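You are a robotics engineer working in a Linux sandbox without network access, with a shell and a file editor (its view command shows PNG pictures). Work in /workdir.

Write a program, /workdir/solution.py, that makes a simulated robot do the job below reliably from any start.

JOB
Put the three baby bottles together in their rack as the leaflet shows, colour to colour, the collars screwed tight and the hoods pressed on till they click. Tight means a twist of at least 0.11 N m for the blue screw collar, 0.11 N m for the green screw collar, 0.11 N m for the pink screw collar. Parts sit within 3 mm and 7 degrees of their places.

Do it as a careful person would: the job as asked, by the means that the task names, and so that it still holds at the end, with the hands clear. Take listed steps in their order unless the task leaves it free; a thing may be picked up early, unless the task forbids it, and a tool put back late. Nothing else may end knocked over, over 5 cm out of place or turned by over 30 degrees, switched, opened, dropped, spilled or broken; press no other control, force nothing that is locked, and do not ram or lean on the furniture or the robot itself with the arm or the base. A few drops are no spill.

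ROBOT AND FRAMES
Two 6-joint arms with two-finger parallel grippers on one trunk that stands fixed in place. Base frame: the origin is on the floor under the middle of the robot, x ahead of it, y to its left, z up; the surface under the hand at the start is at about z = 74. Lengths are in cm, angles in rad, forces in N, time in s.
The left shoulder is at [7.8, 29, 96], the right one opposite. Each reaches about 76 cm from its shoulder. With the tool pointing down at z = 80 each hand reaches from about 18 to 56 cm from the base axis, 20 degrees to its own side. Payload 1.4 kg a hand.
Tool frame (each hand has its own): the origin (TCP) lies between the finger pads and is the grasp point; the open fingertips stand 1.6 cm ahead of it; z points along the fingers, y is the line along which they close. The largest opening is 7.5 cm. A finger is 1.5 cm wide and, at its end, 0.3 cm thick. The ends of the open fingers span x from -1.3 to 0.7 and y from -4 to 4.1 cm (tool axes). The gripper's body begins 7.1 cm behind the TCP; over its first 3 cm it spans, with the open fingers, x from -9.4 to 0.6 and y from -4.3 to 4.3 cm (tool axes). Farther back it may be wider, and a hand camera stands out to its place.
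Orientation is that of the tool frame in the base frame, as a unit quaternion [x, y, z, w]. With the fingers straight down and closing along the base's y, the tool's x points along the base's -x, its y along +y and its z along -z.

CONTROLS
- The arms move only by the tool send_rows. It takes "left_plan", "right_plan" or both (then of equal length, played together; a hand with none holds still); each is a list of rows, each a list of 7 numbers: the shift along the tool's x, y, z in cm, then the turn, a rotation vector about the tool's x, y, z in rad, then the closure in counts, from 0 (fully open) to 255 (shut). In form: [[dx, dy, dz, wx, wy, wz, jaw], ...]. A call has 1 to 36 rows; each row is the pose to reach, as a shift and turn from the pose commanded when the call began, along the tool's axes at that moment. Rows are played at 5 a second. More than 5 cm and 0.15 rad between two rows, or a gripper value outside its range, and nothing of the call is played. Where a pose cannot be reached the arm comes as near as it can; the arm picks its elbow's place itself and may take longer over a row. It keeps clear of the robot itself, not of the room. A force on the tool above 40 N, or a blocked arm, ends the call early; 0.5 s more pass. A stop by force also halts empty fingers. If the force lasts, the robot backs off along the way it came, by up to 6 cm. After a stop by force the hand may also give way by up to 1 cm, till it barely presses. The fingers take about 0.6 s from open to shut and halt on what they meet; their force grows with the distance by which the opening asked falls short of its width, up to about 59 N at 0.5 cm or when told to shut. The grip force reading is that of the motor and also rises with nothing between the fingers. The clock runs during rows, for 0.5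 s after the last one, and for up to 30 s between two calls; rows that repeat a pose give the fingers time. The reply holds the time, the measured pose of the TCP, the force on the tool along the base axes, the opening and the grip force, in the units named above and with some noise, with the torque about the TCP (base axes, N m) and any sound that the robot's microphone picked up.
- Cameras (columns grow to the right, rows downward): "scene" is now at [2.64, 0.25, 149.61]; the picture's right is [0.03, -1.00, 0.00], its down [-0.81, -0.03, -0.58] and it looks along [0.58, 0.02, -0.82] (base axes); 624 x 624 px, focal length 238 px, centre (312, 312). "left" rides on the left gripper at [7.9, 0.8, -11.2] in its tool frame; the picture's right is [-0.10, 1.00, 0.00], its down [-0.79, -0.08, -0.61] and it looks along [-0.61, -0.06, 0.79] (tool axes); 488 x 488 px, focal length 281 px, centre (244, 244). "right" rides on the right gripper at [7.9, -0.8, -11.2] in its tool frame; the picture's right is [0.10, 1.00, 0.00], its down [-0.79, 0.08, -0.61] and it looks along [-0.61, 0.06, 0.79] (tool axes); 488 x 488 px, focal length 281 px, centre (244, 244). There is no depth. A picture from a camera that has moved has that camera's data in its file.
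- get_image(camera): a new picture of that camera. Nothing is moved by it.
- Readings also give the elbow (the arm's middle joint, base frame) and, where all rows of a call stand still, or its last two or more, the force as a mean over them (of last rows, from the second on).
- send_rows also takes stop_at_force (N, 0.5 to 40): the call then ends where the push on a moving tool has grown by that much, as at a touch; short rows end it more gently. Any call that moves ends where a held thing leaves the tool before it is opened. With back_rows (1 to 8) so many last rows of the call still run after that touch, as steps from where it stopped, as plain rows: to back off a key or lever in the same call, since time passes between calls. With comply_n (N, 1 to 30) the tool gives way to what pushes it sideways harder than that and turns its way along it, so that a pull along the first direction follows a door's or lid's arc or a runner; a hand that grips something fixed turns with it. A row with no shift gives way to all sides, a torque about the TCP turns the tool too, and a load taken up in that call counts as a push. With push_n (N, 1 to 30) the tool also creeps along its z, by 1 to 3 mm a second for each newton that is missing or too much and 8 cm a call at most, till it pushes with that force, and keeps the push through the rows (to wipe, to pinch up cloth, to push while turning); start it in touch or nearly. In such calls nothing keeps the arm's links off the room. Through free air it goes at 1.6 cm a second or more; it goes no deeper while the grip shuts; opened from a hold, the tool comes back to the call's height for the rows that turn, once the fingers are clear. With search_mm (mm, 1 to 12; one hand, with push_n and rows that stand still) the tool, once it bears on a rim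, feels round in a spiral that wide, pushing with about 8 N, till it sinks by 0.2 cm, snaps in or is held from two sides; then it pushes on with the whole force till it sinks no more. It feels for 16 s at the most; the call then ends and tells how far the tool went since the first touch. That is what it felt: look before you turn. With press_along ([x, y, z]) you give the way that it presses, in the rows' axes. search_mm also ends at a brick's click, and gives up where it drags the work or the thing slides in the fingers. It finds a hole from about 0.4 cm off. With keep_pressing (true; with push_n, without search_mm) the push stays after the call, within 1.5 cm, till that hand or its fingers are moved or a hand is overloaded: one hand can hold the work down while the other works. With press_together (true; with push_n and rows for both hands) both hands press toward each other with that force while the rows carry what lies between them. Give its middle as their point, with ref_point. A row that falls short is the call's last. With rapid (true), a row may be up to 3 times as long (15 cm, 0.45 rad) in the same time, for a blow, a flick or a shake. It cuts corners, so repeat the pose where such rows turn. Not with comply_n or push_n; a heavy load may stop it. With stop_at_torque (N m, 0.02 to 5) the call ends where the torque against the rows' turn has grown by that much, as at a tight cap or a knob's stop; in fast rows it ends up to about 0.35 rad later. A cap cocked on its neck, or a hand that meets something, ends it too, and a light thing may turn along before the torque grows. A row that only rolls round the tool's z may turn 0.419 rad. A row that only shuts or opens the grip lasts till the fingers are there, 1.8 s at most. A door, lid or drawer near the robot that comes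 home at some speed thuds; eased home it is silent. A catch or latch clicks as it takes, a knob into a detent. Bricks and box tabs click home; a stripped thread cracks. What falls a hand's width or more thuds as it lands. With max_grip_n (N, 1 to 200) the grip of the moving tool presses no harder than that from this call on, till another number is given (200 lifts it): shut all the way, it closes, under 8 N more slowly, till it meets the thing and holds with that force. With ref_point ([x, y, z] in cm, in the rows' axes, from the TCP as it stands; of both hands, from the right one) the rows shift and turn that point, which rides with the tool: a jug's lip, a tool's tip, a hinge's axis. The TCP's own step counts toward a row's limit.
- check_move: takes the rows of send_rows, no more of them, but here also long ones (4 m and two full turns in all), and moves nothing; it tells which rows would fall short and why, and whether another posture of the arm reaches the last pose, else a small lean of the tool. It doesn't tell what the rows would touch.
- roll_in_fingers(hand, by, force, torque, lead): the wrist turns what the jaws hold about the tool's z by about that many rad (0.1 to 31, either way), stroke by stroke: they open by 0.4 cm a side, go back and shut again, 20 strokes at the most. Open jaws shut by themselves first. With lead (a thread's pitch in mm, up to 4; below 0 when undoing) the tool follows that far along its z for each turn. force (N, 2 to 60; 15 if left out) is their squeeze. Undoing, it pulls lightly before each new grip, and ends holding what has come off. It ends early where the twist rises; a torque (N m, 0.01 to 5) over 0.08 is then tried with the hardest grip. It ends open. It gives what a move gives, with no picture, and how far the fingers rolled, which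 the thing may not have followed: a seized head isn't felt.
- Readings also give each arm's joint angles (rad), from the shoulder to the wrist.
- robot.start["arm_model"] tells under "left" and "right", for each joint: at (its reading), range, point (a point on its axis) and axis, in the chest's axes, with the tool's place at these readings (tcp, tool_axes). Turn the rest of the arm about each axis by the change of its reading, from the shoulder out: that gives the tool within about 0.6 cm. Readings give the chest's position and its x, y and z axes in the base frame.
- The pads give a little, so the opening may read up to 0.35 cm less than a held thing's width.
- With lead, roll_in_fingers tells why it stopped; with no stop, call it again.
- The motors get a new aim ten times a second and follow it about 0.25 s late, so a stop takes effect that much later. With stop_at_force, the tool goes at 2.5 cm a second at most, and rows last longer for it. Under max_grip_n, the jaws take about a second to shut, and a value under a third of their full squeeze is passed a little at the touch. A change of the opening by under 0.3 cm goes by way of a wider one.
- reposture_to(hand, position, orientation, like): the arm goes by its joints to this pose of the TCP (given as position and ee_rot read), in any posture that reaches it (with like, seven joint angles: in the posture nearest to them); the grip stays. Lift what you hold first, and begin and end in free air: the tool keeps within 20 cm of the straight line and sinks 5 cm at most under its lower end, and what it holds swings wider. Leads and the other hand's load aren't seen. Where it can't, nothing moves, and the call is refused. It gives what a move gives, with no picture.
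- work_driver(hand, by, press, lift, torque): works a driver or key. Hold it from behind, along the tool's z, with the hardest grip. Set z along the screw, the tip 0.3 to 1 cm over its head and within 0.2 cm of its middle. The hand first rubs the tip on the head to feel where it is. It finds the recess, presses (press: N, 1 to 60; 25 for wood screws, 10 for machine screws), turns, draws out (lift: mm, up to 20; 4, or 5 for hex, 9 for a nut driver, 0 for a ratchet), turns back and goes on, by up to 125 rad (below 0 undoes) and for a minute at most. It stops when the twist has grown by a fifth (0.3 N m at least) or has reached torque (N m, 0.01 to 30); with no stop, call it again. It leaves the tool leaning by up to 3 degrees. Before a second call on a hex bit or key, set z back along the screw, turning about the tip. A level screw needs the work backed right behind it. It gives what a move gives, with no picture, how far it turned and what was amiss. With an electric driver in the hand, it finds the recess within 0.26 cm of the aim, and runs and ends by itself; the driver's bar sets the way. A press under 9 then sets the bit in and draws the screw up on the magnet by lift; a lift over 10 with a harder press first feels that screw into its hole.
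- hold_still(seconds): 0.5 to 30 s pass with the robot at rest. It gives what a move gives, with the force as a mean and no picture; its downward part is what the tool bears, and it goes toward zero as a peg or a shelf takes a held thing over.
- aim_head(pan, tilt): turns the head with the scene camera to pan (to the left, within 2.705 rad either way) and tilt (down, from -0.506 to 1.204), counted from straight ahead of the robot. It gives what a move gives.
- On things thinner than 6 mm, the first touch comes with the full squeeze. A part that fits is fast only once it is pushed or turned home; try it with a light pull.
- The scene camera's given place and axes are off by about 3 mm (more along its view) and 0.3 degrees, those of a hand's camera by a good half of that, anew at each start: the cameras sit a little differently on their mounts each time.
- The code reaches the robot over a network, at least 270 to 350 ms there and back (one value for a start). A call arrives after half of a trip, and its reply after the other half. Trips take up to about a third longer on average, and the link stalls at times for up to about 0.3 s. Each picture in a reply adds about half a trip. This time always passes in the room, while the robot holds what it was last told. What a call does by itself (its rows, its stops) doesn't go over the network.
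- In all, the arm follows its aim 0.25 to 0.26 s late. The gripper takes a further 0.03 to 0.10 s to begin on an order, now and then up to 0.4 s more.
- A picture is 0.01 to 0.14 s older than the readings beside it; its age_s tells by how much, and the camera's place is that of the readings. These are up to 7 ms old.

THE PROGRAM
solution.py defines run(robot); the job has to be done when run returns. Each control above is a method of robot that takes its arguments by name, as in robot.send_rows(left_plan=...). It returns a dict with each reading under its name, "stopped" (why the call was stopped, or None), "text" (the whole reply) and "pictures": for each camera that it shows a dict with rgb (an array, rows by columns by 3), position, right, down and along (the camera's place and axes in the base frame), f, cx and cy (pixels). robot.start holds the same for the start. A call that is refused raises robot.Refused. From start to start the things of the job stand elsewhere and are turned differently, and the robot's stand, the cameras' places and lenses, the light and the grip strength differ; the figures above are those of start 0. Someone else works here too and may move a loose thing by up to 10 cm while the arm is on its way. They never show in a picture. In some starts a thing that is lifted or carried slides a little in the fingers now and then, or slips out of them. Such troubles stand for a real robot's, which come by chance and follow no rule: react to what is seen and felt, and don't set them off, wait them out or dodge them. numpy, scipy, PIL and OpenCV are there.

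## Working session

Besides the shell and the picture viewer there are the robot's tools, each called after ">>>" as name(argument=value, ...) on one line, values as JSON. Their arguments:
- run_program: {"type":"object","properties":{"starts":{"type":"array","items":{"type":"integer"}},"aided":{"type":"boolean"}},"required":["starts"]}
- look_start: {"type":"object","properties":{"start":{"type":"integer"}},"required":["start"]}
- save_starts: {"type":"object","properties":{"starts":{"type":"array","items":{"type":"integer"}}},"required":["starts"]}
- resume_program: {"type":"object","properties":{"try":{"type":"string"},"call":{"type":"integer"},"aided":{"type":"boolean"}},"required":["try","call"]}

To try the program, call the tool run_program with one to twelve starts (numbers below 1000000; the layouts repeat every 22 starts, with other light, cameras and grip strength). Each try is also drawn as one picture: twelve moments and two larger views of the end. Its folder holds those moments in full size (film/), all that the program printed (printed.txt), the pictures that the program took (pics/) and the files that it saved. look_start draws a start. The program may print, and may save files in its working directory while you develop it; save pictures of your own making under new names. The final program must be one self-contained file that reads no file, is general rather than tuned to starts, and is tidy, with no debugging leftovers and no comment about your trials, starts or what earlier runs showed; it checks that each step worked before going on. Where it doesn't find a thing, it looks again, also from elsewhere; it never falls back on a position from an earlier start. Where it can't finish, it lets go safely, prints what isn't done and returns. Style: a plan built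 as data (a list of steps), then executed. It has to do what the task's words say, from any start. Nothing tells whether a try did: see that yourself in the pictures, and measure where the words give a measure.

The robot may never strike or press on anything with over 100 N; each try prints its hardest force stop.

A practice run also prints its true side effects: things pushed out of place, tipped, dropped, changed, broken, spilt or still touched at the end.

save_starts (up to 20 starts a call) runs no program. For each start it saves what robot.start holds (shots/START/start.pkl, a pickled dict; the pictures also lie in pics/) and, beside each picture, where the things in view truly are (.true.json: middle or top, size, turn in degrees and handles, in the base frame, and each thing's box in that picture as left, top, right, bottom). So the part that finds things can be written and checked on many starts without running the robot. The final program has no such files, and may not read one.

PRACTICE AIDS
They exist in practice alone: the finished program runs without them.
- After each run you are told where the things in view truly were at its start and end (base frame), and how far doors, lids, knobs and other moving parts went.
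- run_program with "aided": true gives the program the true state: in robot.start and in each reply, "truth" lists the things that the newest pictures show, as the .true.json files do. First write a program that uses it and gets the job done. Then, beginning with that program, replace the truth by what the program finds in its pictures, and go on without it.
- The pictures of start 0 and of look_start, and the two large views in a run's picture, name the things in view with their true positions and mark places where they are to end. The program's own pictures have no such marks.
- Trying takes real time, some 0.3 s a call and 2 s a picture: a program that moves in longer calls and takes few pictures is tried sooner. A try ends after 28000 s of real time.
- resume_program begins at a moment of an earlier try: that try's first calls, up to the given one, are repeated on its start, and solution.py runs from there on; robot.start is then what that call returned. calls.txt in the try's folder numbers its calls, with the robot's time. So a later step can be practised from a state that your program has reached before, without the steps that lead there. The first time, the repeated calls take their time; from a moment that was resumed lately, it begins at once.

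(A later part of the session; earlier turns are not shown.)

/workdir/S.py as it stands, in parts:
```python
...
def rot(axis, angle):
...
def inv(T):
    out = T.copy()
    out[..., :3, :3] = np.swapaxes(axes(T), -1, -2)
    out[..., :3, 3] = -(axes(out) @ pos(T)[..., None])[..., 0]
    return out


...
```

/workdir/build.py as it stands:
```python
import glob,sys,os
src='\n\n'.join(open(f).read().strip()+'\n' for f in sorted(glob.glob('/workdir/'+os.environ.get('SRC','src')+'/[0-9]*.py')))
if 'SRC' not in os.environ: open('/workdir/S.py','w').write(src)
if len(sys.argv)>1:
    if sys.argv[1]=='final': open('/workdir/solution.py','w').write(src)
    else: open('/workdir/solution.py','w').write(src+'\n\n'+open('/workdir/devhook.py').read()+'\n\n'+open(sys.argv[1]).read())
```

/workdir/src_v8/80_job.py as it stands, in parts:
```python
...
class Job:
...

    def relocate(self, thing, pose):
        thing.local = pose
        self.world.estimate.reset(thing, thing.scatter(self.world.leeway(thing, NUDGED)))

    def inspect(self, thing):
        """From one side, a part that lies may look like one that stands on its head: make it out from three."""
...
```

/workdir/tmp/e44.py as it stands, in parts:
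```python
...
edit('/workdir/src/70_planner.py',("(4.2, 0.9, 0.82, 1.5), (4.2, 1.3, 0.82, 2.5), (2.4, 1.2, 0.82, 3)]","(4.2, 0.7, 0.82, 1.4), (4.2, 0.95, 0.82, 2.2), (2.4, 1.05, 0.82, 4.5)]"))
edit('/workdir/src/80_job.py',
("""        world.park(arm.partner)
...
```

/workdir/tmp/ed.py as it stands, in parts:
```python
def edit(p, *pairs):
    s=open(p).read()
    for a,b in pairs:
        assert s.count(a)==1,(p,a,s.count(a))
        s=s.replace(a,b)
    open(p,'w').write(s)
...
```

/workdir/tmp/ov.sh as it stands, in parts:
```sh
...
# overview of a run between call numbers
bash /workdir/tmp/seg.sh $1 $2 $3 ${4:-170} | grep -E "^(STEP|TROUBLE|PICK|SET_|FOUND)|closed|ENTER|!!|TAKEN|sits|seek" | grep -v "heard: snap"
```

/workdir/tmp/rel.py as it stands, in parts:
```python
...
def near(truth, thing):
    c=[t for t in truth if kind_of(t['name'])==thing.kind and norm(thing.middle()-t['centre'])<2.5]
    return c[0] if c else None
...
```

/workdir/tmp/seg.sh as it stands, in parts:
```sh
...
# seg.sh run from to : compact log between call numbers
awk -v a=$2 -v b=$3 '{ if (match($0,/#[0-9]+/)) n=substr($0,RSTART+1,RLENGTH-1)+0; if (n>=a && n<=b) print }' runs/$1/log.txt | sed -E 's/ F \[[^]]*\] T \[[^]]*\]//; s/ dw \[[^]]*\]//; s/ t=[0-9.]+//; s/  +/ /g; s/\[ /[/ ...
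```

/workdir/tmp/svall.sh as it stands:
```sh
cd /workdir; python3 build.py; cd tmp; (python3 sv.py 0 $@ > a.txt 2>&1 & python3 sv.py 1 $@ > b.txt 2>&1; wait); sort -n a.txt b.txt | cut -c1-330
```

```bash
cd /workdir && sed -n 30,110p src/10_geometry.py; sed -n 1,135p src/20_shapes.py
```

```text
    return v / (norm(v)[..., None] + 1e-12)


def rot(axis, angle):
    angle = np.asarray(angle, float)
    i, j = (axis + 1) % 3, (axis + 2) % 3
    T = np.zeros(angle.shape + (4, 4))
    T[..., axis, axis] = T[..., 3, 3] = 1
    T[..., i, i] = T[..., j, j] = np.cos(angle)
    T[..., j, i] = np.sin(angle)
    T[..., i, j] = -T[..., j, i]
    return T


def shift(x, y=None, z=None):
    p = np.asarray(x, float) if y is None else np.stack(np.broadcast_arrays(x, y, z), -1)
    T = np.zeros(p.shape[:-1] + (4, 4)) + np.eye(4)
    T[..., :3, 3] = p
    return T


def pos(T):
    return T[..., :3, 3]


def axes(T):
    return T[..., :3, :3]


def inv(T):
    out = T.copy()
    out[..., :3, :3] = np.swapaxes(axes(T), -1, -2)
    out[..., :3, 3] = -(axes(out) @ pos(T)[..., None])[..., 0]
    return out


def apply(T, points):
    return points @ np.swapaxes(axes(T), -1, -2) + pos(T)[..., None, :]


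def turn_matrix(w):
    return Rotation.from_rotvec(np.reshape(w, (-1, 3))).as_matrix().reshape(np.shape(w) + (3,))


def turn_vector(R):
    return Rotation.from_matrix(R.reshape(-1, 3, 3)).as_rotvec().reshape(R.shape[:-1])


def displaced(T, d):
    """T shifted by d[:3] and turned about its own origin by d[3:], in its parent's axes."""
    out = shift(pos(T) + d[..., :3])
    out[..., :3, :3] = turn_matrix(d[..., 3:]) @ axes(T)
    return out


def difference(A, B):
    """The displacement that takes A to B."""
    return np.concatenate([pos(B) - pos(A), turn_vector(axes(B) @ np.swapaxes(axes(A), -1, -2))], -1)


def along(point, axis):
    """A pose at point whose z lies along axis."""
    return shift(point) @ rot(2, np.arctan2(axis[..., 1], axis[..., 0])) @ rot(1, np.arccos(np.clip(axis[..., 2], -1, 1)))


def angle_between(a, b):
    return np.arccos(np.clip((unit(a) * unit(b)).sum(-1), -1, 1))


def grid(*ranges):
    return np.stack(np.meshgrid(*ranges, indexing="ij"), -1).reshape(-1, len(ranges)).astype(float)


def along_line(corners, step):
    """Points and tangents, about step apart, on a polyline."""
    corners = np.asarray(corners, float)
    points, tangents = [], []
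    for a, b in zip(corners[:-1], corners[1:]):
        n = max(1, int(norm(b - a) / step + 0.5))
        points.append(a + (b - a) * ((np.arange(n) + 0.5) / n)[:, None])
        tangents.append(np.tile(unit(b - a), (n, 1)))
# ---------------------------------------------------------------------------
# Shapes: their visible edges, what they hide and how far a point is from them.
# Tangents run so that the shape lies on the same side of every outer edge.
# ---------------------------------------------------------------------------

CREASE, BODY, BAND = range(3)


class Lathe:
    """A body of revolution about z; its section runs out along the bottom, up and in again."""

    CELL, PAD = 0.05, 7.0

    def __init__(self, section, band=None, ball=None):
        self.section = np.array(section + section[:1], float)
        self.band, self.ball = band, ball
        self.radius, self.height = self.section.max(0)
        self.middle = np.array([0, 0, self.height / 2])
        self.reach = np.hypot(self.radius, self.height / 2)
        self.runs = np.diff(self.section, axis=0)
        self.normals = unit(self.runs[:, ::-1] * [1, -1])
        core = self.section[:-1] - 0.012 * (self.normals + np.roll(self.normals, 1, 0)) * (self.section[:-1, :1] > 0)
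        self.core = np.vstack([core, core[:1]])
        size = ((np.array([self.height + 2 * self.PAD, self.radius + self.PAD])) / self.CELL).astype(int)
        solid = cv2.fillPoly(np.zeros(size, "u1"), [np.round((self.section + [0, self.PAD]) / self.CELL).astype("i4")], 1)
        self.field = self.CELL * (cv2.distanceTransform(1 - solid, cv2.DIST_L2, 5) - cv2.distanceTransform(solid, cv2.DIST_L2, 5))
        self.girths = self.CELL * (solid * np.arange(size[1])).max(1)
        self.rims = self.circles(self.section[cv2.convexHull(self.section.astype("f4"), returnPoints=False)[:, 0]], 0.7)
        self.skin = self.circles(np.vstack([along_line(self.section, 1.1)[0], self.section]), 1.1)
        self.skin = self.skin[np.unique(np.round(self.skin / 1.1), axis=0, return_index=True)[1]]

    @staticmethod
    def circles(rings, step):
        turns = [np.linspace(0, 2 * np.pi, max(4, int(2 * np.pi * r / step)), endpoint=False) for r, _ in rings]
        return np.vstack([np.stack([r * np.cos(a), r * np.sin(a), z + 0 * a], 1) for (r, z), a in zip(rings, turns) if r > 0])

    def distance(self, points):
        r = np.hypot(points[..., 0], points[..., 1]) / self.CELL + 0.5
        z = (points[..., 2] + self.PAD) / self.CELL + 0.5
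        rows, columns = self.field.shape
        return self.field[np.clip(z, 0, rows - 1).astype(int), np.clip(r, 0, columns - 1).astype(int)]

    def girth(self, points):
        return self.girths[np.clip((points[..., 2] + self.PAD) / self.CELL + 0.5, 0, len(self.girths) - 1).astype(int)]

    def breadth(self, points):
        """How far the body extends along y, to either side, at points of its xz plane."""
        return np.sqrt(np.maximum(self.girth(points) ** 2 - points[..., 0] ** 2, 0))

    def holds(self, points):
        """Whether points lie in the body or its hollow."""
        return norm(points[..., :2]) < self.girth(points)

    def hides(self, points, eye):
        """Whether the body lies between each point and the eye."""
        D, far = unit(eye - points), norm(eye - points)[:, None]
        (r0, z0), (dr, dz) = self.core[:-1].T, np.diff(self.core, axis=0).T
        dz = np.where(abs(dz) < 1e-4, 1e-4, dz)
        e, f = r0 + dr / dz * (points[:, 2:] - z0), dr / dz * D[:, 2:]
        a = (D[:, :2] ** 2).sum(1)[:, None] - f * f + 1e-12
        b = (points[:, :2] * D[:, :2]).sum(1)[:, None] - e * f
        square = b * b - a * ((points[:, :2] ** 2).sum(1)[:, None] - e * e)
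        t = (np.array([-1, 1])[:, None, None] * np.sqrt(np.maximum(square, 0)) - b) / a
        part = (points[:, 2:] + t * D[:, 2:] - z0) / dz
        return ((square > 0) & (part >= 0) & (part <= 1) & (t > 0.06) & (t < far)).any((0, 2))

    def edges(self, eye, step):
        """Points, tangents and sorts of the outline, the creases and the band's borders as the eye sees them."""
        off, bearing = np.hypot(*eye[:2]) + 1e-9, np.arctan2(eye[1], eye[0])
        rows = []

        def circle(r, z, normals, sharp, outward, sort):
            count = max(6, int(2 * np.pi * r / step))
            a = (np.arange(count) + 0.5) * 2 * np.pi / count
            front, back = (n[0] * (off * np.cos(a) - r) + n[1] * (eye[2] - z) > 0 for n in normals)
            block = np.tile([r, z, 0, 0, 0, 1.0, *outward, 0], (count, 1))
            block[:, 2], block[:, 8] = a, np.where(front != back, BODY, sort)
            rows.append(block[(front != back) | (front & sharp)])

        for i, (start, run, n) in enumerate(zip(self.section, self.runs, self.normals)):
            cosine = (start[0] - n[1] * (eye[2] - start[1]) / n[0]) / off if abs(n[0]) > 1e-6 and start[0] + run[0] / 2 > 0 else 2
            if abs(cosine) < 1:
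                points, tangents = along_line([start, start + run], step)
                banded = (self.band[0] < points[:, 1]) & (points[:, 1] < self.band[1]) if self.band else np.zeros(len(points))
                for sign in (1, -1):
                    rows.append(np.c_[points, np.full(len(points), sign * np.arccos(cosine)), tangents,
                                      np.tile([0, *n], (len(points), 1)), BODY + banded])
            if start[0] > 0:
                circle(*start, (self.normals[i - 1], n), self.normals[i - 1] @ n < 0.64, unit(self.normals[i - 1] + n), CREASE)
        for z, way in zip(self.band or (), (-1, 1)):
            circle(self.radius + 0.01, z, [(1, 0), (1, 0)], True, (0, way), BAND)
        r, z, a, dr, dz, round_, nr, nz, sorts = np.vstack(rows).T
        c, s = np.cos(a + bearing), np.sin(a + bearing)
        points, tangents = np.stack([r * c, r * s, z], 1), np.stack([dr * c - round_ * s, dr * s + round_ * c, dz], 1)
        across = unit(np.cross(tangents, points - eye))
        way = np.where((across * np.stack([nr * c, nr * s, nz], 1)).sum(1) < 0, -1, 1)[:, None]
        sorts[(sorts == BODY) & self.hides(points + 0.2 * way * across + 0.3 * unit(eye - points), 2 * points - eye)] = CREASE
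        shown = ~self.hides(points, eye)
        return points[shown], (tangents * way)[shown], sorts[shown].astype(int)


class Slab:
    """A box that stands on z = 0 with its middle over the origin."""

    def __init__(self, *size):
        self.half = np.array(size, float) / 2
        self.height = size[2]
        self.middle, self.reach = self.half * UP, norm(self.half)

    def distance(self, points):
        out = abs(points - self.middle) - self.half
        return norm(np.maximum(out, 0)) + np.minimum(out.max(-1), 0)

    def edges(self, eye, step):
        corners = self.half[:2] * np.array([[1, 1], [1, -1], [-1, -1], [-1, 1], [1, 1]])
        lines = []
        for a, b in zip(corners[:-1], corners[1:]):
            z = 0 if (a + b) @ (eye[:2] - a) > 0 else self.height
            lines.append(along_line([[*a, z], [*b, z]], 2 * step))
        points, tangents = map(np.vstack, zip(*lines))
        return points, tangents, np.full(len(points), BODY)


# A ball is the height and radius of the plainest blob of a part.
SHAPES = {
    "bottle": Lathe([(0, 0), (2.2, 0), (2.56, 0.42), (2.54, 7.55), (2.05, 8.35), (2.05, 9.8), (1.77, 9.8), (1.77, 8.25), (2.28, 7.2), (2.28, 0.3),
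                     (0, 0.3)], band=(3.1, 5.7), ball=(4.4, 2.5)),
    "tube": Lathe([(0, 0), (0.4, 0), (0.4, 5.32), (1.64, 6.75), (1.64, 7.76), (2.02, 7.76), (2.02, 7.96), (1.22, 7.96), (1.22, 8.92),
                   (0.97, 8.92), (0.97, 7.95), (0, 7.95)], ball=(7.3, 1.8)),
    "insert": Lathe([(0, 0), (0.88, 0), (0.88, 0.85), (1.1, 0.85), (1.1, 1.7), (0, 1.7)], ball=(0.9, 1.15)),
    "teat": Lathe([(0, 0), (2.03, 0), (2.03, 0.3), (1.57, 0.3), (1.57, 2.23), (1.1, 2.88), (0.57, 3.5), (0.57, 4.3), (0.45, 4.62), (0, 4.7)],
                  ball=(1.2, 2.0)),
    "collar": Lathe([(2.19, 0), (2.51, 0), (2.55, 1.88), (2.12, 1.88), (2.12, 2.55), (1.6, 2.55), (1.6, 1.68), (2.19, 1.68)], ball=(1.2, 2.55)),
    "hood": Lathe([(0, 0), (2.49, 0), (2.45, 1.35), (2.43, 3.0), (2.19, 4.17), (1.59, 4.78), (0, 4.8)], ball=(2.2, 2.8)),
}
```

```bash
cd /workdir && cp S.py tmp/S_old.py && (time bash tmp/svall.sh > tmp/sv_before.txt) 2>&1 | grep real; grep -c . tmp/sv_before.txt; cut -c1-170 tmp/sv_before.txt | head -50; sed -n 110,168p src/10_geometry.py | grep -n "def \|along_line" ; grep -n "along_line\|\.blurred\|\.glare\|\.tones" src/*.py | cut -c1-120
```

```text
real	9m6.266s
36
0 | 18/16 16s
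1 | 17/16 34s | weak tube 0.45 | MISSED vent tube[64.2, 31.0, 75.3] t78
2 | 18/16 26s
3 | 17/16 34s | MISSED bottle teat[27.0, -30.8, 76.8] t16
4 | 18/16 14s
5 | 18/16 29s
6 | 17/17 34s | MISSED vent tube[21.6, 25.0, 75.7] t84
7 | 18/16 36s | pose insert[62. 45.] t74/180 | weak tube 0.41
8 | 18/16 32s | weak tube 0.47
9 | 18/17 33s
10 | 18/16 27s | pose tube[28. 10.] t78/78
11 | 18/17 16s
12 | 18/16 67s | weak green bottle 0.46 | weak pink bottle 0.47
13 | 18/16 26s
14 | 18/16 26s | weak tube 0.47
15 | 18/16 15s | pose tube[53. 25.] t78/78
16 | 18/16 33s | weak teat 0.44
17 | 18/16 44s | weak tube 0.48
18 | 18/16 31s
19 | 18/16 52s | weak pink bottle 0.46
20 | 18/16 25s
21 | 18/16 42s
22 | 17/16 41s | MISSED vent tube[33.4, 42.5, 75.3] t78
23 | 18/16 15s | pose insert[ 62. -15.] t74/0 | pose insert[60.  0.] t74/0
24 | 18/16 28s | weak tube 0.45
25 | 18/16 24s
27 | 18/16 17s
28 | 17/17 45s | MISSED vent tube[21.6, 25.0, 75.7] t84
29 | 18/16 28s | pose insert[63. 45.] t74/180 | weak tube 0.45
31 | 18/17 25s
33 | 18/17 36s
34 | 18/16 15s
36 | 18/16 26s | weak tube 0.45
50 | 18/17 25s | pose insert[21. 35.] t180/0 | pose tube[22. 25.] t85/84
55 | 18/17 26s | pose insert[58. 13.] t65/0 | weak teat 0.46 | weak teat 0.44
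63 | 18/16 34s | pose insert[62. 13.] t74/0 | pose insert[70. 60.] t74/0 | weak pink bottle 0.44
15:def skeleton(base, q):
25:def forward(base, q):
30:def slack(q):
35:def backward(base, T):
52:def jacobian(base, q):
src/10_geometry.py:103:def along_line(corners, step):
src/20_shapes.py:29:        self.skin = self.circles(np.vstack([along_line(self.section, 1.1)[0], self.section]), 1.1)
src/20_shapes.py:83:                points, tangents = along_line([start, start + run], step)
src/20_shapes.py:119:            lines.append(along_line([[*a, z], [*b, z]], 2 * step))
src/20_shapes.py:194:FINGER_POINTS = np.vstack([FINGER_END, FINGER_END.mean(0)] + [along_line(line, step)[0] for line, s
src/30_view.py:72:        self.tones = np.dstack([(r + g + b) / 3, 1.5 * (r - g), 1.2 * ((r + g) / 2 - b)])
src/30_view.py:73:        self.glare, self.blurs = np.clip((np.exp(b) - 207) / 30, 0, 1), {}
src/30_view.py:84:            tints, grey = self.sample(self.tones, self.project(points[self.shows(points)]))[:, 1:], np
src/30_view.py:88:        self.tones[..., 1:] -= self.mount.grey
src/30_view.py:138:        tones = sum(self.sample(self.tones, line + k * side) for k in (-1, 0, 1)) / 3
src/30_view.py:153:            dx, dy = (cv2.Sobel(self.tones, -1, k, 1 - k) / 8 for k in (1, 0))
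src/30_view.py:156:            self.blurs[blur] = cv2.GaussianBlur(field, (0, 0), blur), cv2.GaussianBlur(np.dstack([sel
src/30_view.py:161:        field, colours = self.blurred(blur)
src/40_fit.py:52:        view, (points, tangents) = self.view, along_line(FINGER_OUTLINE, 0.25)
src/40_fit.py:59:        moves, brightness = grid(*[np.linspace(-0.5, 0.5, 21)] * 2, np.linspace(-1, 1, 21)), view.tones
src/45_find.py:87:                like = likeness(unlikeness(view.blurred(2.5)[1], tint), tint).astype("f4")
src/45_find.py:158:            tint += (view.shows(points) & ~view.hidden(points, self.known + [thing])) @ view.sample(v
```

```bash
cd /workdir && sed -n 135,206p src/20_shapes.py; cat tmp/ed.py
```

```text
}
RING = Lathe([(2.65, 0.8), (3.08, 0.8), (3.08, 2.8), (2.82, 2.8), (2.65, 2.5)])
POST = Lathe([(0, 0.8), (1.0, 0.8), (1.0, 4.8), (0.55, 4.8), (0.55, 2.0), (0, 2.0)])
PLATE, BOARD, LEAFLET = Slab(9.5, 28, 0.8), Slab(30, 24.5, 0.8), Slab(30, 42, 0.5)

# Tints on the red-green and yellow-blue axes, counted from the grey of the table; (0, 0) stands for none.
TINTS = {"blue": (-0.58, -0.66), "green": (-0.68, 0.26), "pink": (0.76, 0.04), "insert": (0.63, 1.05), "teat": (0.22, 0.44),
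         "tube": (-0.06, -0.1), "bottle": (-0.05, -0.1), "board": (0.33, 0.59), None: (0, 0)}
COLOURS = ("blue", "green", "pink")


class Piece:
    """A shape at an offset, with a tint for each sort of its edges."""

    def __init__(self, shape, offset=(0, 0, 0), body=None, band=None, depth=1.0):
        self.shape, self.offset = shape, shift(offset)
        self.tints = depth * np.array([TINTS[None], TINTS[body], TINTS[band]])


class Thing:
    """A rigid thing; its pose is in the tool's frame while it is held."""

    def __init__(self, kind, pose, colour=None, pieces=None):
        self.kind, self.colour, self.local = kind, colour, pose
        self.pieces = pieces or [Piece(SHAPES[kind], body=kind if kind in TINTS else colour, band=colour, depth=0.45 if kind == "hood" else 1)]
        self.shape = self.pieces[0].shape
        self.holder, self.inspections = None, 0
        self.seated = self.clicked = False

    def __str__(self):
        return f"{self.colour} {self.kind}" if self.colour else self.kind

    def pose(self):
        return self.holder.tool() @ self.local if self.holder else self.local

    def point(self, height):
        return pos(self.pose() @ shift(0, 0, height))

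    def middle(self):
        return self.point(self.shape.height / 2)

    def nudge(self, d):
        self.local = displaced(self.local, d)

    def scatter(self, spread):
        """The covariance of the pose under shifts and turns of this spread, about the TCP if held, else about the middle."""
        link = np.eye(6)
        link[:3, 3:] = np.cross(np.eye(3), pos(self.local) - (0 if self.holder else self.middle())).T
        return link @ np.diag(np.square(spread)) @ link.T

    def distance(self, points):
        return np.min([piece.shape.distance(apply(inv(self.pose() @ piece.offset), points)) for piece in self.pieces], 0)


# The gripper in its tool frame: the outline of a finger (y counts from its pad) and spheres (x, y, z, radius).
FINGER_OUTLINE = np.array([[0.62, 1.78, -3.78], [0.59, 0.75, -1.24], [0.57, 0.26, 1.51], [0.5, 0.01, 1.5], [-0.52, 0, 1.48], [-1.79, 0.01, 0.09],
                           [-4.18, 0.17, -2.57]])
FINGER_HULL = np.vstack([FINGER_OUTLINE, [[0.7, 3.3, -5.6], [0.7, 0, -5.6], [-5.3, 0, -3.5], [-9.5, 0, -5.4], [-9.5, 3.0, -5.6]]])
FINGER_END = grid([0.6, -0.65], [0, 0.35], [1.58])
FINGER_POINTS = np.vstack([FINGER_END, FINGER_END.mean(0)] + [along_line(line, step)[0] for line, step in (
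    ([[0.6, 0, 1.6], [0.7, 0, -5.5]], 1.0), ([[0.6, 0.35, 1.6], [0.65, 0.6, -0.4], [0.7, 1.3, -2.3], [0.7, 3.0, -5.5]], 0.9),
    ([[-0.65, 0, 1.6], [-5.4, 0, -3.5], [-9.5, 0, -5.4]], 1.2), ([[-0.65, 0.35, 1.6], [-2.9, 0.7, -0.8], [-5.4, 1.7, -3.5], [-9.0, 2.8, -5.4]], 1.2),
    ([[-0.4, 0.5, 0.6], [-2.0, 1.6, -2.5], [-4.0, 3.0, -5.5]], 1.4), ([[-0.65, 0, 1.6], [-1.8, 0, 0.4]], 0.4), ([[-0.65, 0.35, 1.6], [-1.8, 0.5, 0.4]], 0.4))])
HAND_SPHERES = np.vstack([
    np.c_[grid(np.linspace(-9, 0, 5), np.linspace(-3.6, 3.6, 5), [-6.4]), np.full(25, 1.1)],
    np.c_[grid([-8, -4.4, -0.8], [-2.8, 2.8], [-7.8]), np.full(6, 2.0)],
    [[-4.4, 0, z, 3.6] for z in (-10.5, -13.5, -16.5, -19)],
    [[x, 0, -12.2, 1.4] for x in (0, 2, 4, 6)]])


def finger_points(points, width):
    return np.vstack([(points + [0, width / 2, 0]) * [1, side, 1] for side in (1, -1)])
def edit(p, *pairs):
    s=open(p).read()
    for a,b in pairs:
        assert s.count(a)==1,(p,a,s.count(a))
        s=s.replace(a,b)
    open(p,'w').write(s)
def between(p,a,b,new):
    s=open(p).read(); i=s.index(a); j=s.index(b,i) if b else len(s); open(p,'w').write(s[:i]+new+s[j:])
```

```bash
cd /workdir && (time bash tmp/svall.sh > tmp/sv_after.txt) 2>&1 | grep real; paste -d'\n' <(cut -c1-150 tmp/sv_before.txt) <(cut -c1-150 tmp/sv_after.txt) | awk 'NR%2{a=$0;next}{x=a;y=$0;gsub(/[0-9]+s|weak [a-z ]+ 0\.[0-9]+|\||[ ]/,"",x);gsub(/[0-9]+s|weak [a-z ]+ 0\.[0-9]+|\||[ ]/,"",y); if(x!=y){print "B "a; print "A "$0}}'; for f in before after; do grep -oE ' [0-9]+s' tmp/sv_$f.txt | tr -d 's ' | awk '{s+=$1; if($1>m)m=$1}END{print s/NR, m}'; done
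```

```text
real	5m53.453s
B 6 | 17/17 34s | MISSED vent tube[21.6, 25.0, 75.7] t84
A 6 | 18/17 22s | pose tube[22. 25.] t84/84
B 11 | 18/17 16s
A 11 | 18/17 10s | pose insert[29. 36.] t0/180
B 22 | 17/16 41s | MISSED vent tube[33.4, 42.5, 75.3] t78
A 22 | 18/16 27s | FALSE? tube[27. 29.] t87 s0.35 | MISSED vent tube[33.4, 42.5, 75.3] t78
B 23 | 18/16 15s | pose insert[ 62. -15.] t74/0 | pose insert[60.  0.] t74/0
A 23 | 18/16 10s | pose insert[ 62. -15.] t74/0 | pose insert[60. -0.] t74/0
B 55 | 18/17 26s | pose insert[58. 13.] t65/0 | weak teat 0.46 | weak teat 0.44
A 55 | 18/17 17s | pose insert[58. 13.] t69/0 | weak teat 0.46 | weak teat 0.44
29.9167 67
19.3889 38
```

```bash
cd /workdir && for s in 203 205; do n=$(grep -n ^TROUBLE runs/055_start$s/log.txt | head -1 | cut -d: -f1); sed -n "$((n-9)),$((n+8))p" runs/055_start$s/log.txt | sed -E 's/ F \[[^]]*\] T \[[^]]*\]//; s/ dw \[[^]]*\]//; s/ t=[0-9.]+//; s/  +/ /g' | cut -c1-170; echo; done
```

```text
 #690 r 8r at [ 51.32 -16.43 90.31] miss [-0.09 0.04 -0.24] dq [ 2 2 5 -3 1 4] w 6.8
 #691 LOOK q=0.72 n=869 r dp [-0.19 0.04 0.02] pink collar:[-0.02 0. -0.03]/0d s0.88n159 
 #692 r 3r at [ 51.09 -16.41 92.11] miss [-0.1 -0.02 -0.22] dq [0 4 2 2 0 0] w 6.8
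STEP seat hood blue #692 cpu=214
PICK blue hood [ 53.85 -52.16 76.71] t7 right lean 36 w4.93 d0 final True fall 0.00 rest [51.35 2.46 85.39] t0
 #694 r 21r at [ 52.48 -51.38 83.64] miss [ 0.44 -0.25 1.02] dq [ -2 -12 -13 5 -3 0] w 6.8
 second guess FLIP blue hood 0.75 -> kept
 #695 LOOK q=0.81 n=329 r dp [ 0.07 0.01 -0.24] blue hood:[-0.15 0.05 0.01]/0d s0.75n93 
 seek blue hood r2 -> 0.74 [ 53.33 -51.71 77.1 ] t5
TROUBLE seat hood blue the way is out of reach
attempt:2167 < seat:1831 < pick:1914 < straight:1073
STEP free_hands #695 cpu=215
 #696 r 6r at [ 52.97 -51.37 88.36] miss [0.02 0.03 0. ] dq [ 0 -3 7 -8 0 4] w 6.8
STEP seat hood blue #696 cpu=215
PICK blue hood [ 53.33 -51.71 77.1 ] t5 right lean 36 w4.93 d0 final True fall 0.00 rest [51.35 2.46 85.39] t0
 #697 r 3r at [ 51.34 -50.75 82.8 ] miss [-0.13 0.19 -0.24] dq [4 1 5 0 5 6] w 6.8
 #698 LOOK q=0.91 n=301 r dp [ 0.06 -0.05 0.06] blue hood:[0. 0.11 0. ]/5d s0.99n88 
 #699 r 7r at [ 52.88 -51.8 78.9 ] miss [ 0.14 -0.14 0.34] dq [-2 -4 -4 2 -1 2] w 6.8

 #792 r 6r at [50.7 -2.34 92.88] miss [-0.16 -0.09 -0.48] dq [ 0 -4 24 -13 0 -2] w 6.82
 #793 LOOK q=0.86 n=857 r dp [-0. -0.09 0.02] green hood:[ 0.06 -0.03 0.14]/0d s0.96n95 
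 sits True green hood [ 0.06 -0.03 0.14] t0.2
STEP seat hood pink #793 cpu=285
PICK pink hood [ 31.26 -39.45 76.82] t8 right lean 24 w4.93 d0 final True fall 0.00 rest [ 51.12 -11.46 85.4 ] t0
 #795 r 14r at [ 29.89 -38.25 82.82] miss [-0.01 0.11 0.17] dq [ 2 -10 0 8 -4 -2] w 6.82
 second guess FLIP pink hood 0.61 -> kept
 #796 LOOK q=0.74 n=223 r dp [0.07 0.05 0.17] pink hood:[ 0.16 -0.2 0.02]/2d s0.61n87 
 seek pink hood r2 -> 0.59 [ 30.98 -39.2 76.89] t8
TROUBLE seat hood pink the way is out of reach
attempt:2167 < seat:1831 < pick:1914 < straight:1073
STEP free_hands #796 cpu=286
 #797 r 6r at [ 30.09 -38.12 88.27] miss [ 0.05 -0.05 0.22] dq [ 0 -9 -1 2 4 6] w 6.82
STEP seat hood pink #797 cpu=286
PICK pink hood [ 30.98 -39.2 76.89] t8 right lean 24 w4.93 d0 final True fall 0.00 rest [ 51.12 -11.46 85.4 ] t0
 #798 r 3r at [ 29.32 -38.31 82.67] miss [-0.1 0.13 -0.07] dq [6 0 1 4 5 7] w 6.82
 #799 LOOK q=0.99 n=224 r dp [-0.01 0.03 -0.07] pink hood:[ 0.24 -0.09 0.03]/3d s0.98n87 
 #800 r 7r at [ 30.56 -38.97 78.39] miss [-0.05 0.08 -0. ] dq [ 0 -1 -1 6 -3 -2] w 6.82
```

```bash
cd /workdir && cat > tmp/e61.py <<'EOF'
import sys; sys.path.insert(0,'/workdir/tmp')
from ed import *
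edit('src/80_job.py',
('''    def relocate(self, thing, pose):
        thing.local = pose
''','''    def relocate(self, thing, pose):
        """Put a part at a new pose, spun about its axis as it was before, so that a planned grip stays near."""
        old = inv(pose) @ thing.local
        thing.local = pose @ rot(2, np.arctan2(old[1, 0] - old[0, 1], old[0, 0] + old[1, 1]))
'''))
EOF
python3 tmp/e61.py; for s in 110 111 114 119 120 126; do echo "== $s"; grep -E "^(FORCED|TROUBLE|LET_GO|FOUND)|!!" runs/054_start$s/log.txt | grep -v snap | sed -E 's/^FOUND.*MISSING/FOUND.. MISSING/; s/  +/ /g' | cut -c1-130 | uniq | head -13; done
```

```text
== 110
FOUND.. MISSING {}
FORCED DROP tube [49.35 8.3 91.09]
TROUBLE seat tube blue the arm was stopped: the held thing left the tool
FOUND.. MISSING {('tube', None): 1}
TROUBLE seat tube blue the tube cannot be made out in the fingers
TROUBLE seat tube green the tube is not where it was
 #231 t=458.2 !! stopped in row 4 (left hand): the force on the tool passed its limit at 40 N (the readings are from after the sto
TROUBLE free_hands the left arm was stopped: stopped in row 4 (left hand): the force on the tool passed its limit at 40 N (the rea
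 #232 t=459.5 !! stopped in row 3 (left hand): the force on the tool passed its limit at 40 N (the readings are from after the sto
TROUBLE free_hands the left arm was stopped: stopped in row 3 (left hand): the force on the tool passed its limit at 40 N (the rea
 #233 t=460.6 !! stops so far: 2, the hardest at 40 N
 #234 t=464.4 !! stops so far: 2, the hardest at 40 N
 #236 t=467.7 !! stops so far: 2, the hardest at 40 N
== 111
FOUND.. MISSING {}
FORCED DROP teat [51.24 -3.05 89.64]
TROUBLE seat teat blue the arm was stopped: the held thing left the tool
FOUND.. MISSING {('teat', None): 1}
FORCED DROP teat [51.18 -2.92 90.82]
TROUBLE seat teat blue the arm was stopped: the held thing left the tool
 #377 t=674.9 !! heard: thud
FOUND.. MISSING {('teat', None): 1}
TROUBLE seat teat blue no teat was found for the blue bottle
FOUND.. MISSING {('teat', None): 1}
TROUBLE seat teat blue no teat was found for the blue bottle
FOUND.. MISSING {('teat', None): 1}
TROUBLE seat teat blue no teat was found for the blue bottle
== 114
FOUND.. MISSING {}
FORCED DROP pink bottle [66.02 43.26 79.81]
TROUBLE seat bottle pink the arm was stopped: the held thing left the tool
TROUBLE seat insert pink the insert is not where it was
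FOUND.. MISSING {}
FORCED DROP teat [46.22 -6.81 89.36]
TROUBLE seat teat pink the arm was stopped: the held thing left the tool
FOUND.. MISSING {('teat', None): 1}
TROUBLE seat teat pink no teat was found for the pink bottle
FOUND.. MISSING {('teat', None): 1}
TROUBLE seat teat pink no teat was found for the pink bottle
FOUND.. MISSING {('teat', None): 1}
TROUBLE seat teat pink no teat was found for the pink bottle
== 119
FOUND.. MISSING {}
FORCED DROP teat [50.46 -7.94 91.3 ]
TROUBLE seat teat blue the arm was stopped: the held thing left the tool
FOUND.. MISSING {('teat', None): 1}
FORCED DROP teat [51.21 -7.69 89.95]
TROUBLE seat teat blue the arm was stopped: the held thing left the tool
FORCED DROP teat [ 56.14 -31.1 94.77]
 #426 t=815.6 !! heard: thud
TROUBLE seat teat pink the arm was stopped: the held thing left the tool
FOUND.. MISSING {}
 #537 t=1011.0 !! heard: thud
TROUBLE seat teat blue the teat is not where it was
FOUND.. MISSING {('teat', None): 1}
== 120
FOUND.. MISSING {}
FORCED DROP insert [33.49 0.63 86.22]
 #268 t=488.6 !! heard: thud
TROUBLE seat insert pink the arm was stopped: the held thing left the tool
FOUND.. MISSING {}
FORCED DROP insert [39.02 -0.52 92.36]
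 #295 t=541.5 !! heard: thud
TROUBLE seat insert pink the arm was stopped: the held thing left the tool
FOUND.. MISSING {}
FORCED DROP blue collar [48.16 1.12 94.18]
 #463 t=842.8 !! heard: thud
TROUBLE seat collar blue the arm was stopped: the held thing left the tool
FOUND.. MISSING {}
== 126
FOUND.. MISSING {}
FORCED DROP pink bottle [40.13 6.44 93.13]
 #98 t=181.8 !! heard: thud, thud, thud, thud
TROUBLE seat bottle pink the arm was stopped: the held thing left the tool
FOUND.. MISSING {('insert', None): 1}
FORCED DROP insert [43.52 15.35 88.81]
 #286 t=537.1 !! heard: thud
TROUBLE seat insert blue the arm was stopped: the held thing left the tool
FOUND.. MISSING {('insert', None): 1}
TROUBLE seat insert pink no insert was found for the pink bottle
FOUND.. MISSING {('insert', None): 1}
TROUBLE seat insert pink no insert was found for the pink bottle
FOUND.. MISSING {('insert', None): 1}
```

```bash
cd /workdir && f(){ n=$(grep -n "^FORCED" runs/$1/log.txt | sed -n "$2p" | cut -d: -f1); sed -n "$((n-$3)),$((n+$4))p" runs/$1/log.txt | grep -vE "^attempt|^FOUND" | sed -E 's/ F \[[^]]*\] T \[[^]]*\]//; s/ dw \[[^]]*\]//; s/ t=[0-9.]+//; s/ miss \[[^]]*\] dq \[[^]]*\]//; s/ dp \[[^]]*\]//; s/  +/ /g' | cut -c1-140; echo; }; f 054_start110 1 2 10; f 054_start119 2 2 22; grep -nE "^(STEP seat tube|PICK tube|SET_|TROUBLE)" runs/054_start110/log.txt | sed -n 4,22p | cut -c1-130
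```

```text
 second guess tube 0.68 -> kept
 #123 LOOK q=0.82 n=479 l tube:[ 0.02 0.02 -0.03]/0d s0.68n206 ERR [-0.4 0.3 0.57] t2/2
FORCED DROP tube [49.35 8.3 91.09]
TROUBLE seat tube blue the arm was stopped: the held thing left the tool
STEP free_hands #126 cpu=48
 #127 closed 0.0 26.4
 second guess tube 0.17 -> kept
 second guess tube 0.17 -> 0.36 TAKEN
 #128 LOOK q=0.70 n=279 l tube:[-5.04 0.63 10.35]/80d s0.36n108 
STEP seat tube blue #128 cpu=48
 #130 l 11r at [ 26.84 31.96 114.88] w 0.0
 #132 l 11r at [48.79 8.7 93.71] w 7.47

 #365 r 13r at [50.7 -7.86 91.52] w 2.96
 #366 LOOK q=0.73 n=788 r teat:[0. 0. 0.]/0d s0.92n143 ERR [ 0.18 -0.02 -0.01] t0/0
FORCED DROP teat [51.21 -7.69 89.95]
TROUBLE seat teat blue the arm was stopped: the held thing left the tool
STEP free_hands #369 cpu=104
 #370 closed 3.0 31.4
 second guess teat 0.59 -> 0.88 TAKEN
 #371 LOOK q=0.71 n=829 r teat:[ 0.15 -0.07 0.13]/2d s0.88n147 ERR [0.08 0.14 2.78] t2/0 ERR [ 0.18 -0.06 0.08] t2/3
 plan teat cost inf legs 0 sites 1
SET_DOWN teat [51.08 -7.86 89.88] t2 right lean 17 w3.10 d0 final False fall 0.05 rest [38.41 -4.8 74. ] t0
 #373 r 7r at [37.79 -5.14 80.63] w 3.0
 second guess arm 0.55 -> kept
 #374 LOOK q=0.55 n=454 r teat:[-0. -0. 0.01]/0d s0.93n145 ERR [ 0.04 -0.08 0.07] t0/1
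 #375 r 8r at [38.7 -4.15 79.9 ] w 3.0
 #378 r 3r at [38.72 -4.12 81.56] w 4.99
 #379 r 6r at [38.69 -4.15 86.36] w 4.99
STEP seat teat green #379 cpu=107
PICK teat [38.41 -4.8 76.35] t0 right lean 12 w3.14 d0 final True fall 0.00 rest [ 51.34 -17.13 84.73] t0
 #381 r 3r at [37.64 -5.28 82.09] w 4.99
 second guess arm 0.56 -> kept
 second guess FLIP teat 0.37 -> kept
 #382 LOOK q=0.56 n=514 r teat:[ 1.28 -0.7 0. ]/0d s0.37n115 ERR [-0. -0. 1.05] t0/110
 seek teat r2 -> 0.71 [39.76 -5.57 75.47] t106
 #383 r 8r at [37.66 -5.04 84.31] w 7.5

136:STEP seat tube blue #109 t=199.2 cpu=44
140:PICK tube [47.74 34.54 76.12] t78 left lean 72 w4.02 d0 final True fall 0.90 rest [51.16  7.25 76.79] t0
152:SET_IN tube [48.06 34.5  80.21] t78 left lean 73 w3.79 d0 final True fall 1.10 rest [51.16  7.25 76.79] t0
157:TROUBLE seat tube blue the arm was stopped: the held thing left the tool
164:STEP seat tube blue #128 t=239.0 cpu=48
223:PICK tube [35.74 37.13 75.95] t80 left lean 84 w4.02 d0.6 final True fall 0.80 rest [51.15  7.26 76.78] t0
233:SET_IN tube [35.76 36.79 79.88] t80 left lean 84 w3.86 d0.6 final True fall 0.80 rest [51.15  7.26 76.78] t0
275:SET_DOWN tube [51.26  7.24 93.99] t26 left lean 109 w3.82 d0.6 final False fall 0.05 rest [33.8  35.78 75.23] t79
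283:TROUBLE seat tube blue the tube cannot be made out in the fingers
291:SET_DOWN tube [38.59 34.76 80.86] t81 left lean 114 w3.82 d0.6 final False fall 0.05 rest [51.79 37.4  75.23] t79
299:STEP seat tube green #227 t=448.9 cpu=102
300:PICK tube [56.16 37.4  76.12] t79 left lean 90 w4.02 d0 final True fall 0.80 rest [51.21 -2.13 76.77] t0
307:TROUBLE seat tube green the tube is not where it was
311:TROUBLE free_hands the left arm was stopped: stopped in row 4 (left hand): the force on the tool passed its limit at 40 N (the
315:TROUBLE free_hands the left arm was stopped: stopped in row 3 (left hand): the force on the tool passed its limit at 40 N (the
317:STEP seat tube green #232 t=459.5 cpu=106
410:PICK tube [33.08 42.74 75.3 ] t78 left lean 72 w4.02 d0 final True fall 1.00 rest [51.21 -2.12 76.76] t0
428:SET_IN tube [33.11 42.77 79.24] t78 left lean 71 w3.84 d0 final True fall 1.20 rest [51.21 -2.12 76.76] t0
459:STEP seat tube pink #318 t=632.4 cpu=145
```

```bash
cd /workdir && sed -n 291,324p runs/054_start110/log.txt | grep -vE "^attempt|^FOUND" | sed -E 's/ T \[[^]]*\]//; s/ dw \[[^]]*\]//; s/ t=[0-9.]+//; s/ dq \[[^]]*\]//; s/ dp \[[^]]*\]//; s/  +/ /g' | cut -c1-190; cat src/70_planner.py | sed -n 95,234p
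```

```text
SET_DOWN tube [38.59 34.76 80.86] t81 left lean 114 w3.82 d0.6 final False fall 0.05 rest [51.79 37.4 75.23] t79
 #221 l 6r at [57.69 37.03 83.02] miss [ 0.18 -0.09 0.82] F [-10.3 -0.1 2.5] w 3.69
 second guess arm 0.68 -> kept
 second guess tube 0.37 -> 0.51 TAKEN
 #222 LOOK q=0.68 n=339 l tube:[0.17 0.01 0.52]/3d s0.51n191 ERR [-1.26 0.27 1.55] t74/15
 #223 l 9r at [60.82 37.24 81.59] miss [3.3 0.04 3.09] F [-5.2 -1.2 5.9] w 3.69
 #226 l 2r at [60.71 37.19 81.69] miss [-0.16 -0.03 -0.31] F [-1.6 0.2 -3.9] w 5.68
 #227 l 6r at [60.53 37.15 86.3 ] miss [-0.17 -0.04 -0.4 ] F [-1. -0.4 -3.9] w 5.68
STEP seat tube green #227 cpu=102
PICK tube [56.16 37.4 76.12] t79 left lean 90 w4.02 d0 final True fall 0.80 rest [51.21 -2.13 76.77] t0
 #229 l 6r at [59.22 37.48 82.32] miss [0.39 0.08 0.03] F [-15.9 -2.8 -1.4] w 5.89
 second guess arm 0.08 -> kept
 second guess FLIP tube 0.04 -> kept
 #230 LOOK q=0.08 n=411 l tube:[0. 0. 0.]/0d s0.04n163 
 seek tube r2 -> 0.04 [56.16 37.4 76.12] t78
 seek tube r13 -> 0.04 [56.16 37.4 76.12] t78
TROUBLE seat tube green the tube is not where it was
STEP free_hands #230 cpu=106
 #231 !! stopped in row 4 (left hand): the force on the tool passed its limit at 40 N (the readings are from after the stop); the commanded pose is now the measured one stops so far: 1, the 
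TROUBLE free_hands the left arm was stopped: stopped in row 4 (left hand): the force on the tool passed its limit at 40 N (the readings are from after the stop); the commanded pose is now th
STEP free_hands #231 cpu=106
 #232 !! stopped in row 3 (left hand): the force on the tool passed its limit at 40 N (the readings are from after the stop); the commanded pose is now the measured one stops so far: 2, the 
TROUBLE free_hands the left arm was stopped: stopped in row 3 (left hand): the force on the tool passed its limit at 40 N (the readings are from after the stop); the commanded pose is now th
STEP seat tube green #232 cpu=106
 #233 !! stops so far: 2, the hardest at 40 N
 #234 !! stops so far: 2, the hardest at 40 N
 #234 l 14r at [ 25.73 31.87 114.15] miss [-1.28 -0.01 -0.06] F [-0.1 -1.3 4.8] w 5.89
 #236 !! stops so far: 2, the hardest at 40 N
 #236 l 9r at [50.07 36.7 93.96] miss [-0.13 -0.05 -0.52] F [-9.7 -1.5 -3.6] w 7.49
 #237 LOOK q=0.76 n=272 l 
 #238 !! stops so far: 2, the hardest at 40 N

class Site:
    """A pose that a part has or might be given, and what each hold costs there: first a bound, then in full."""

    def __init__(self, planner, pose, toll=np.inf, falls=None):
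        self.planner, self.pose, self.toll, self.falls = planner, pose, toll, falls
        self.points = apply(pose, planner.thing.shape.rims[::3])
        holds, world = planner.holds, planner.world
        tools = pose @ rot(2, SPINS) @ holds.poses[:, None]
        self.bounds = np.full((2,) + tools.shape[:2], np.inf)
        useful = np.isfinite(holds.costs[holds.tilted]).any(1) if falls is None else np.isfinite(holds.costs + falls)
        hold, spin = np.nonzero(useful[:, None] & (tools[..., 2, 2] < 0.25) & (abs(tools[..., 2, 1]) < 0.8))
        for k, arm in enumerate(world.arms):
            poses = self.stages(tools[hold, spin], hold)[[0, -1]]
            spread = np.outer(opening(holds.widths[hold]) / 2, np.sign(arm.extremes[:, 1]) * (arm.extremes[:, 2] > 0))
            tips = apply(poses[0], arm.extremes[:, :3] + spread[..., None] * [0, 1, 0])
            gap = (tips[..., 2] - arm.extremes[:, 3] - floor_under(tips, world.furniture)).min(1)
            able = (gap > TOUCHING) & (backward(arm.base, poses[0])[1] > -0.2)
            if able.any():
                self.bounds[k, hold[able], spin[able]] = effort(arm, poses[:, able])[1] + crowding(gap[able] + 0.3)
        if falls is not None:
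            self.bounds += (holds.costs + falls)[:, None]
        self.costs, self.spins = self.bounds.min(2), {}
        self.price_putting()

    def stages(self, tools, hold):
        """The tool's poses on the way in and out, the lowest first."""
        if self.falls is None:
            back = approach(tools, self.points)
            return shift(np.array([0 * back, 0.2 * back, 0.5 * back, LIFT * UP + 0 * back, back])) @ tools
        heights = [(0, self.falls[hold, None]), (0, 1.5 + self.falls[hold, None])] + STATIONS[self.planner.thing.kind][::-1]
        return np.array([over_seat(tools, back, height) for back, height in heights])

    def price_putting(self):
        holds = self.planner.holds
        self.put_costs = self.toll + (self.costs if self.falls is not None else (self.costs[:, holds.tilted] + holds.tilt_costs).min(2))

    def examine(self, k, hold):
        """The full cost of one hold by one arm."""
        if (k, hold) not in self.spins:
            planner, spins = self.planner, np.flatnonzero(np.isfinite(self.bounds[k, hold]))
            arm, ignore = planner.world.arms[k], [planner.thing] + planner.stack * (self.falls is not None)
            q = arm.solve(self.stages(self.pose @ rot(2, SPINS[spins]) @ planner.holds.poses[hold], np.full(len(spins), hold)))[0]
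            costs = self.bounds[k, hold, spins] + hindrance(planner.world, arm, q, opening(planner.holds.widths[hold]), ignore)
            self.costs[k, hold], self.spins[k, hold] = costs.min(), SPINS[spins[costs.argmin()]]
            self.price_putting()
        return self.costs[k, hold]


class Planner:
    """Finds the cheapest chain of grips that takes a thing to its seat on a stack or, given none, to any free spot."""

    def __init__(self, world, thing, seat=None, stack=()):
        self.world, self.thing, self.seat, self.stack, self.holds = world, thing, seat, list(stack), Holds(thing, seat is None and thing.holder)
        if not thing.holder:
            thing.local = along(pos(thing.local), thing.local[:3, 2])
        self.sites = [Site(self, thing.pose())] + ([] if seat is None else [Site(self, seat, 0, self.falls())])
        if thing.holder:
            start, own = self.sites[0], (world.arms.index(thing.holder), self.holds.own)
            start.costs[:] = np.inf
            start.costs[own] = start.spins[own] = 0

    def falls(self):
        """From how high each hold has to let the thing fall, so that the hand stays off the stack."""
        limit, holds = FALLS[self.thing.kind], self.holds
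        fingers = apply(holds.poses @ shift(0, holds.widths / 2, 0), FINGER_POINTS)
        hand = np.concatenate([fingers, apply(holds.poses, self.world.arms[0].spheres[:, :3])], 1)
        radii = np.r_[np.zeros(len(FINGER_POINTS)), self.world.arms[0].spheres[:, 3] + 0.4]
        falls, clear = np.full(len(hand), np.inf), np.ones(len(hand), bool)
        for height in np.r_[np.arange(limit + 2, limit, -0.25), np.linspace(limit, 0, 1 + int(limit / 0.1))]:
            for other in self.stack:
                clear &= (other.distance(apply(shift(0, 0, height) @ self.seat, hand)) - radii).min(1) > TOUCHING
            falls[clear & (height <= limit)] = height
        return falls

    def add_relays(self):
        """For each way in which the thing could be laid down, add a few level spots with room round them."""
        world, thing, shape = self.world, self.thing, self.thing.shape
        spots = world.spots(1.5, margin=-4)
        others = cKDTree(np.vstack([apply(other.pose() @ piece.offset, piece.shape.skin)[:, :2] for other in world.things
                                    if other is not thing for piece in other.pieces if isinstance(piece.shape, Lathe)]))
        wishes = np.vstack([pos(world.rack.local) + grid([-12], [0, 13, -13, 30, -30], [0]), pos(world.rack.local) + grid([4], [30, -30], [0]),
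                            thing.middle()])
        stands = thing.pose()[2, 2] > 0.8 and thing.kind != "tube" and not thing.holder
        for tilt, odds in STANCES[thing.kind]:
            if (tilt == 180 and not (thing.holder and shape.height < 3)) or (tilt and stands):
                continue
            for heading in rad(np.arange(0, 360 if 0 < tilt < 180 else 1, 30)):
                attitude = rot(2, heading) @ rot(1, rad(tilt)) @ shift(-shape.middle)
                foot = spots[:, None] + apply(attitude, shape.skin[::1 + len(shape.skin) // 70]) * [1.15, 1.15, 0]
                level = np.flatnonzero(np.ptp(floor_under(foot, world.furniture), axis=1) == 0)
                room = np.minimum(others.query(foot[level, :, :2])[0], world.leaflet.distance(foot[level])).min(1)
                worth = np.where(room > 1.5, np.minimum(room, 7), -np.inf) - 0.3 * norm(spots[level] - wishes[:, None])
                for best in set(worth.argmax(1)) if np.isfinite(worth).any() else ():
                    self.sites.append(Site(self, rested(shape, shift(spots[level[best]]) @ attitude, world.furniture), RELAY_COST + 50 * odds))

    def shortest(self):
        """The chain that is cheapest by what is known so far, as (site, arm, hold, next site) for each leg."""
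        take, put = np.array([site.costs for site in self.sites]) + self.holds.costs, np.array([site.put_costs for site in self.sites])
        ends = np.arange(len(take)) > 0 if self.seat is None else np.arange(len(take)) == 1
        onward, rounds = np.where(ends, 0, np.inf), []
        for _ in range(4 if (~ends).sum() > 1 else 1):
            after = put + onward[:, None, None]
            rounds.append((take + after.min(0), after))
            onward = np.where(ends, 0, rounds[-1][0].min((1, 2)))
        site, chain = 0, []
        for total, after in rounds[::-1]:
            if not ends[site]:
                k, hold = np.unravel_index(total[site].argmin(), total[site].shape)
                chain.append((self.sites[site], k, hold, self.sites[site := after[:, k, hold].argmin()]))
        return onward[0], chain

    def price(self, site, k, hold, goal):
        """The full cost of a leg, and the leg as it would be carried out."""
        holds, final = self.holds, goal.falls is not None
        tilt = len(holds.tilt_costs) // 2 if final else (goal.costs[k, holds.tilted[hold]] + holds.tilt_costs).argmin()
        last = holds.tilted[hold, tilt]
        cost = site.examine(k, hold) + holds.costs[hold] + goal.toll + goal.examine(k, last) + holds.tilt_costs[tilt]
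        target = rot(2, goal.spins[k, last]) @ holds.poses[last] @ inv(holds.poses[hold])
        return cost, Leg(self.world.arms[k], rot(2, site.spins[k, hold]) @ holds.poses[hold], holds.widths[hold], holds.costs[hold],
                         target if final else rested(self.thing.shape, goal.pose @ target, self.world.furniture), goal.pose,
                         goal.falls[hold] if final else 0.05, final)

    def cheapest(self):
        """The cost and the legs of a chain that is as good as the best."""
        best = np.inf, []
        while True:
            bound, chain = self.shortest()
            if bound >= best[0] * 0.93 - 0.2:
                return best
            costs, legs = zip(*[self.price(*link) for link in chain])
            if sum(costs) < best[0]:
                best = sum(costs), legs

    def first_leg(self):
        cost, legs = self.cheapest()
        if cost > 7:
            self.add_relays()
            cost, legs = self.cheapest()
        return legs[0] if legs else None
```

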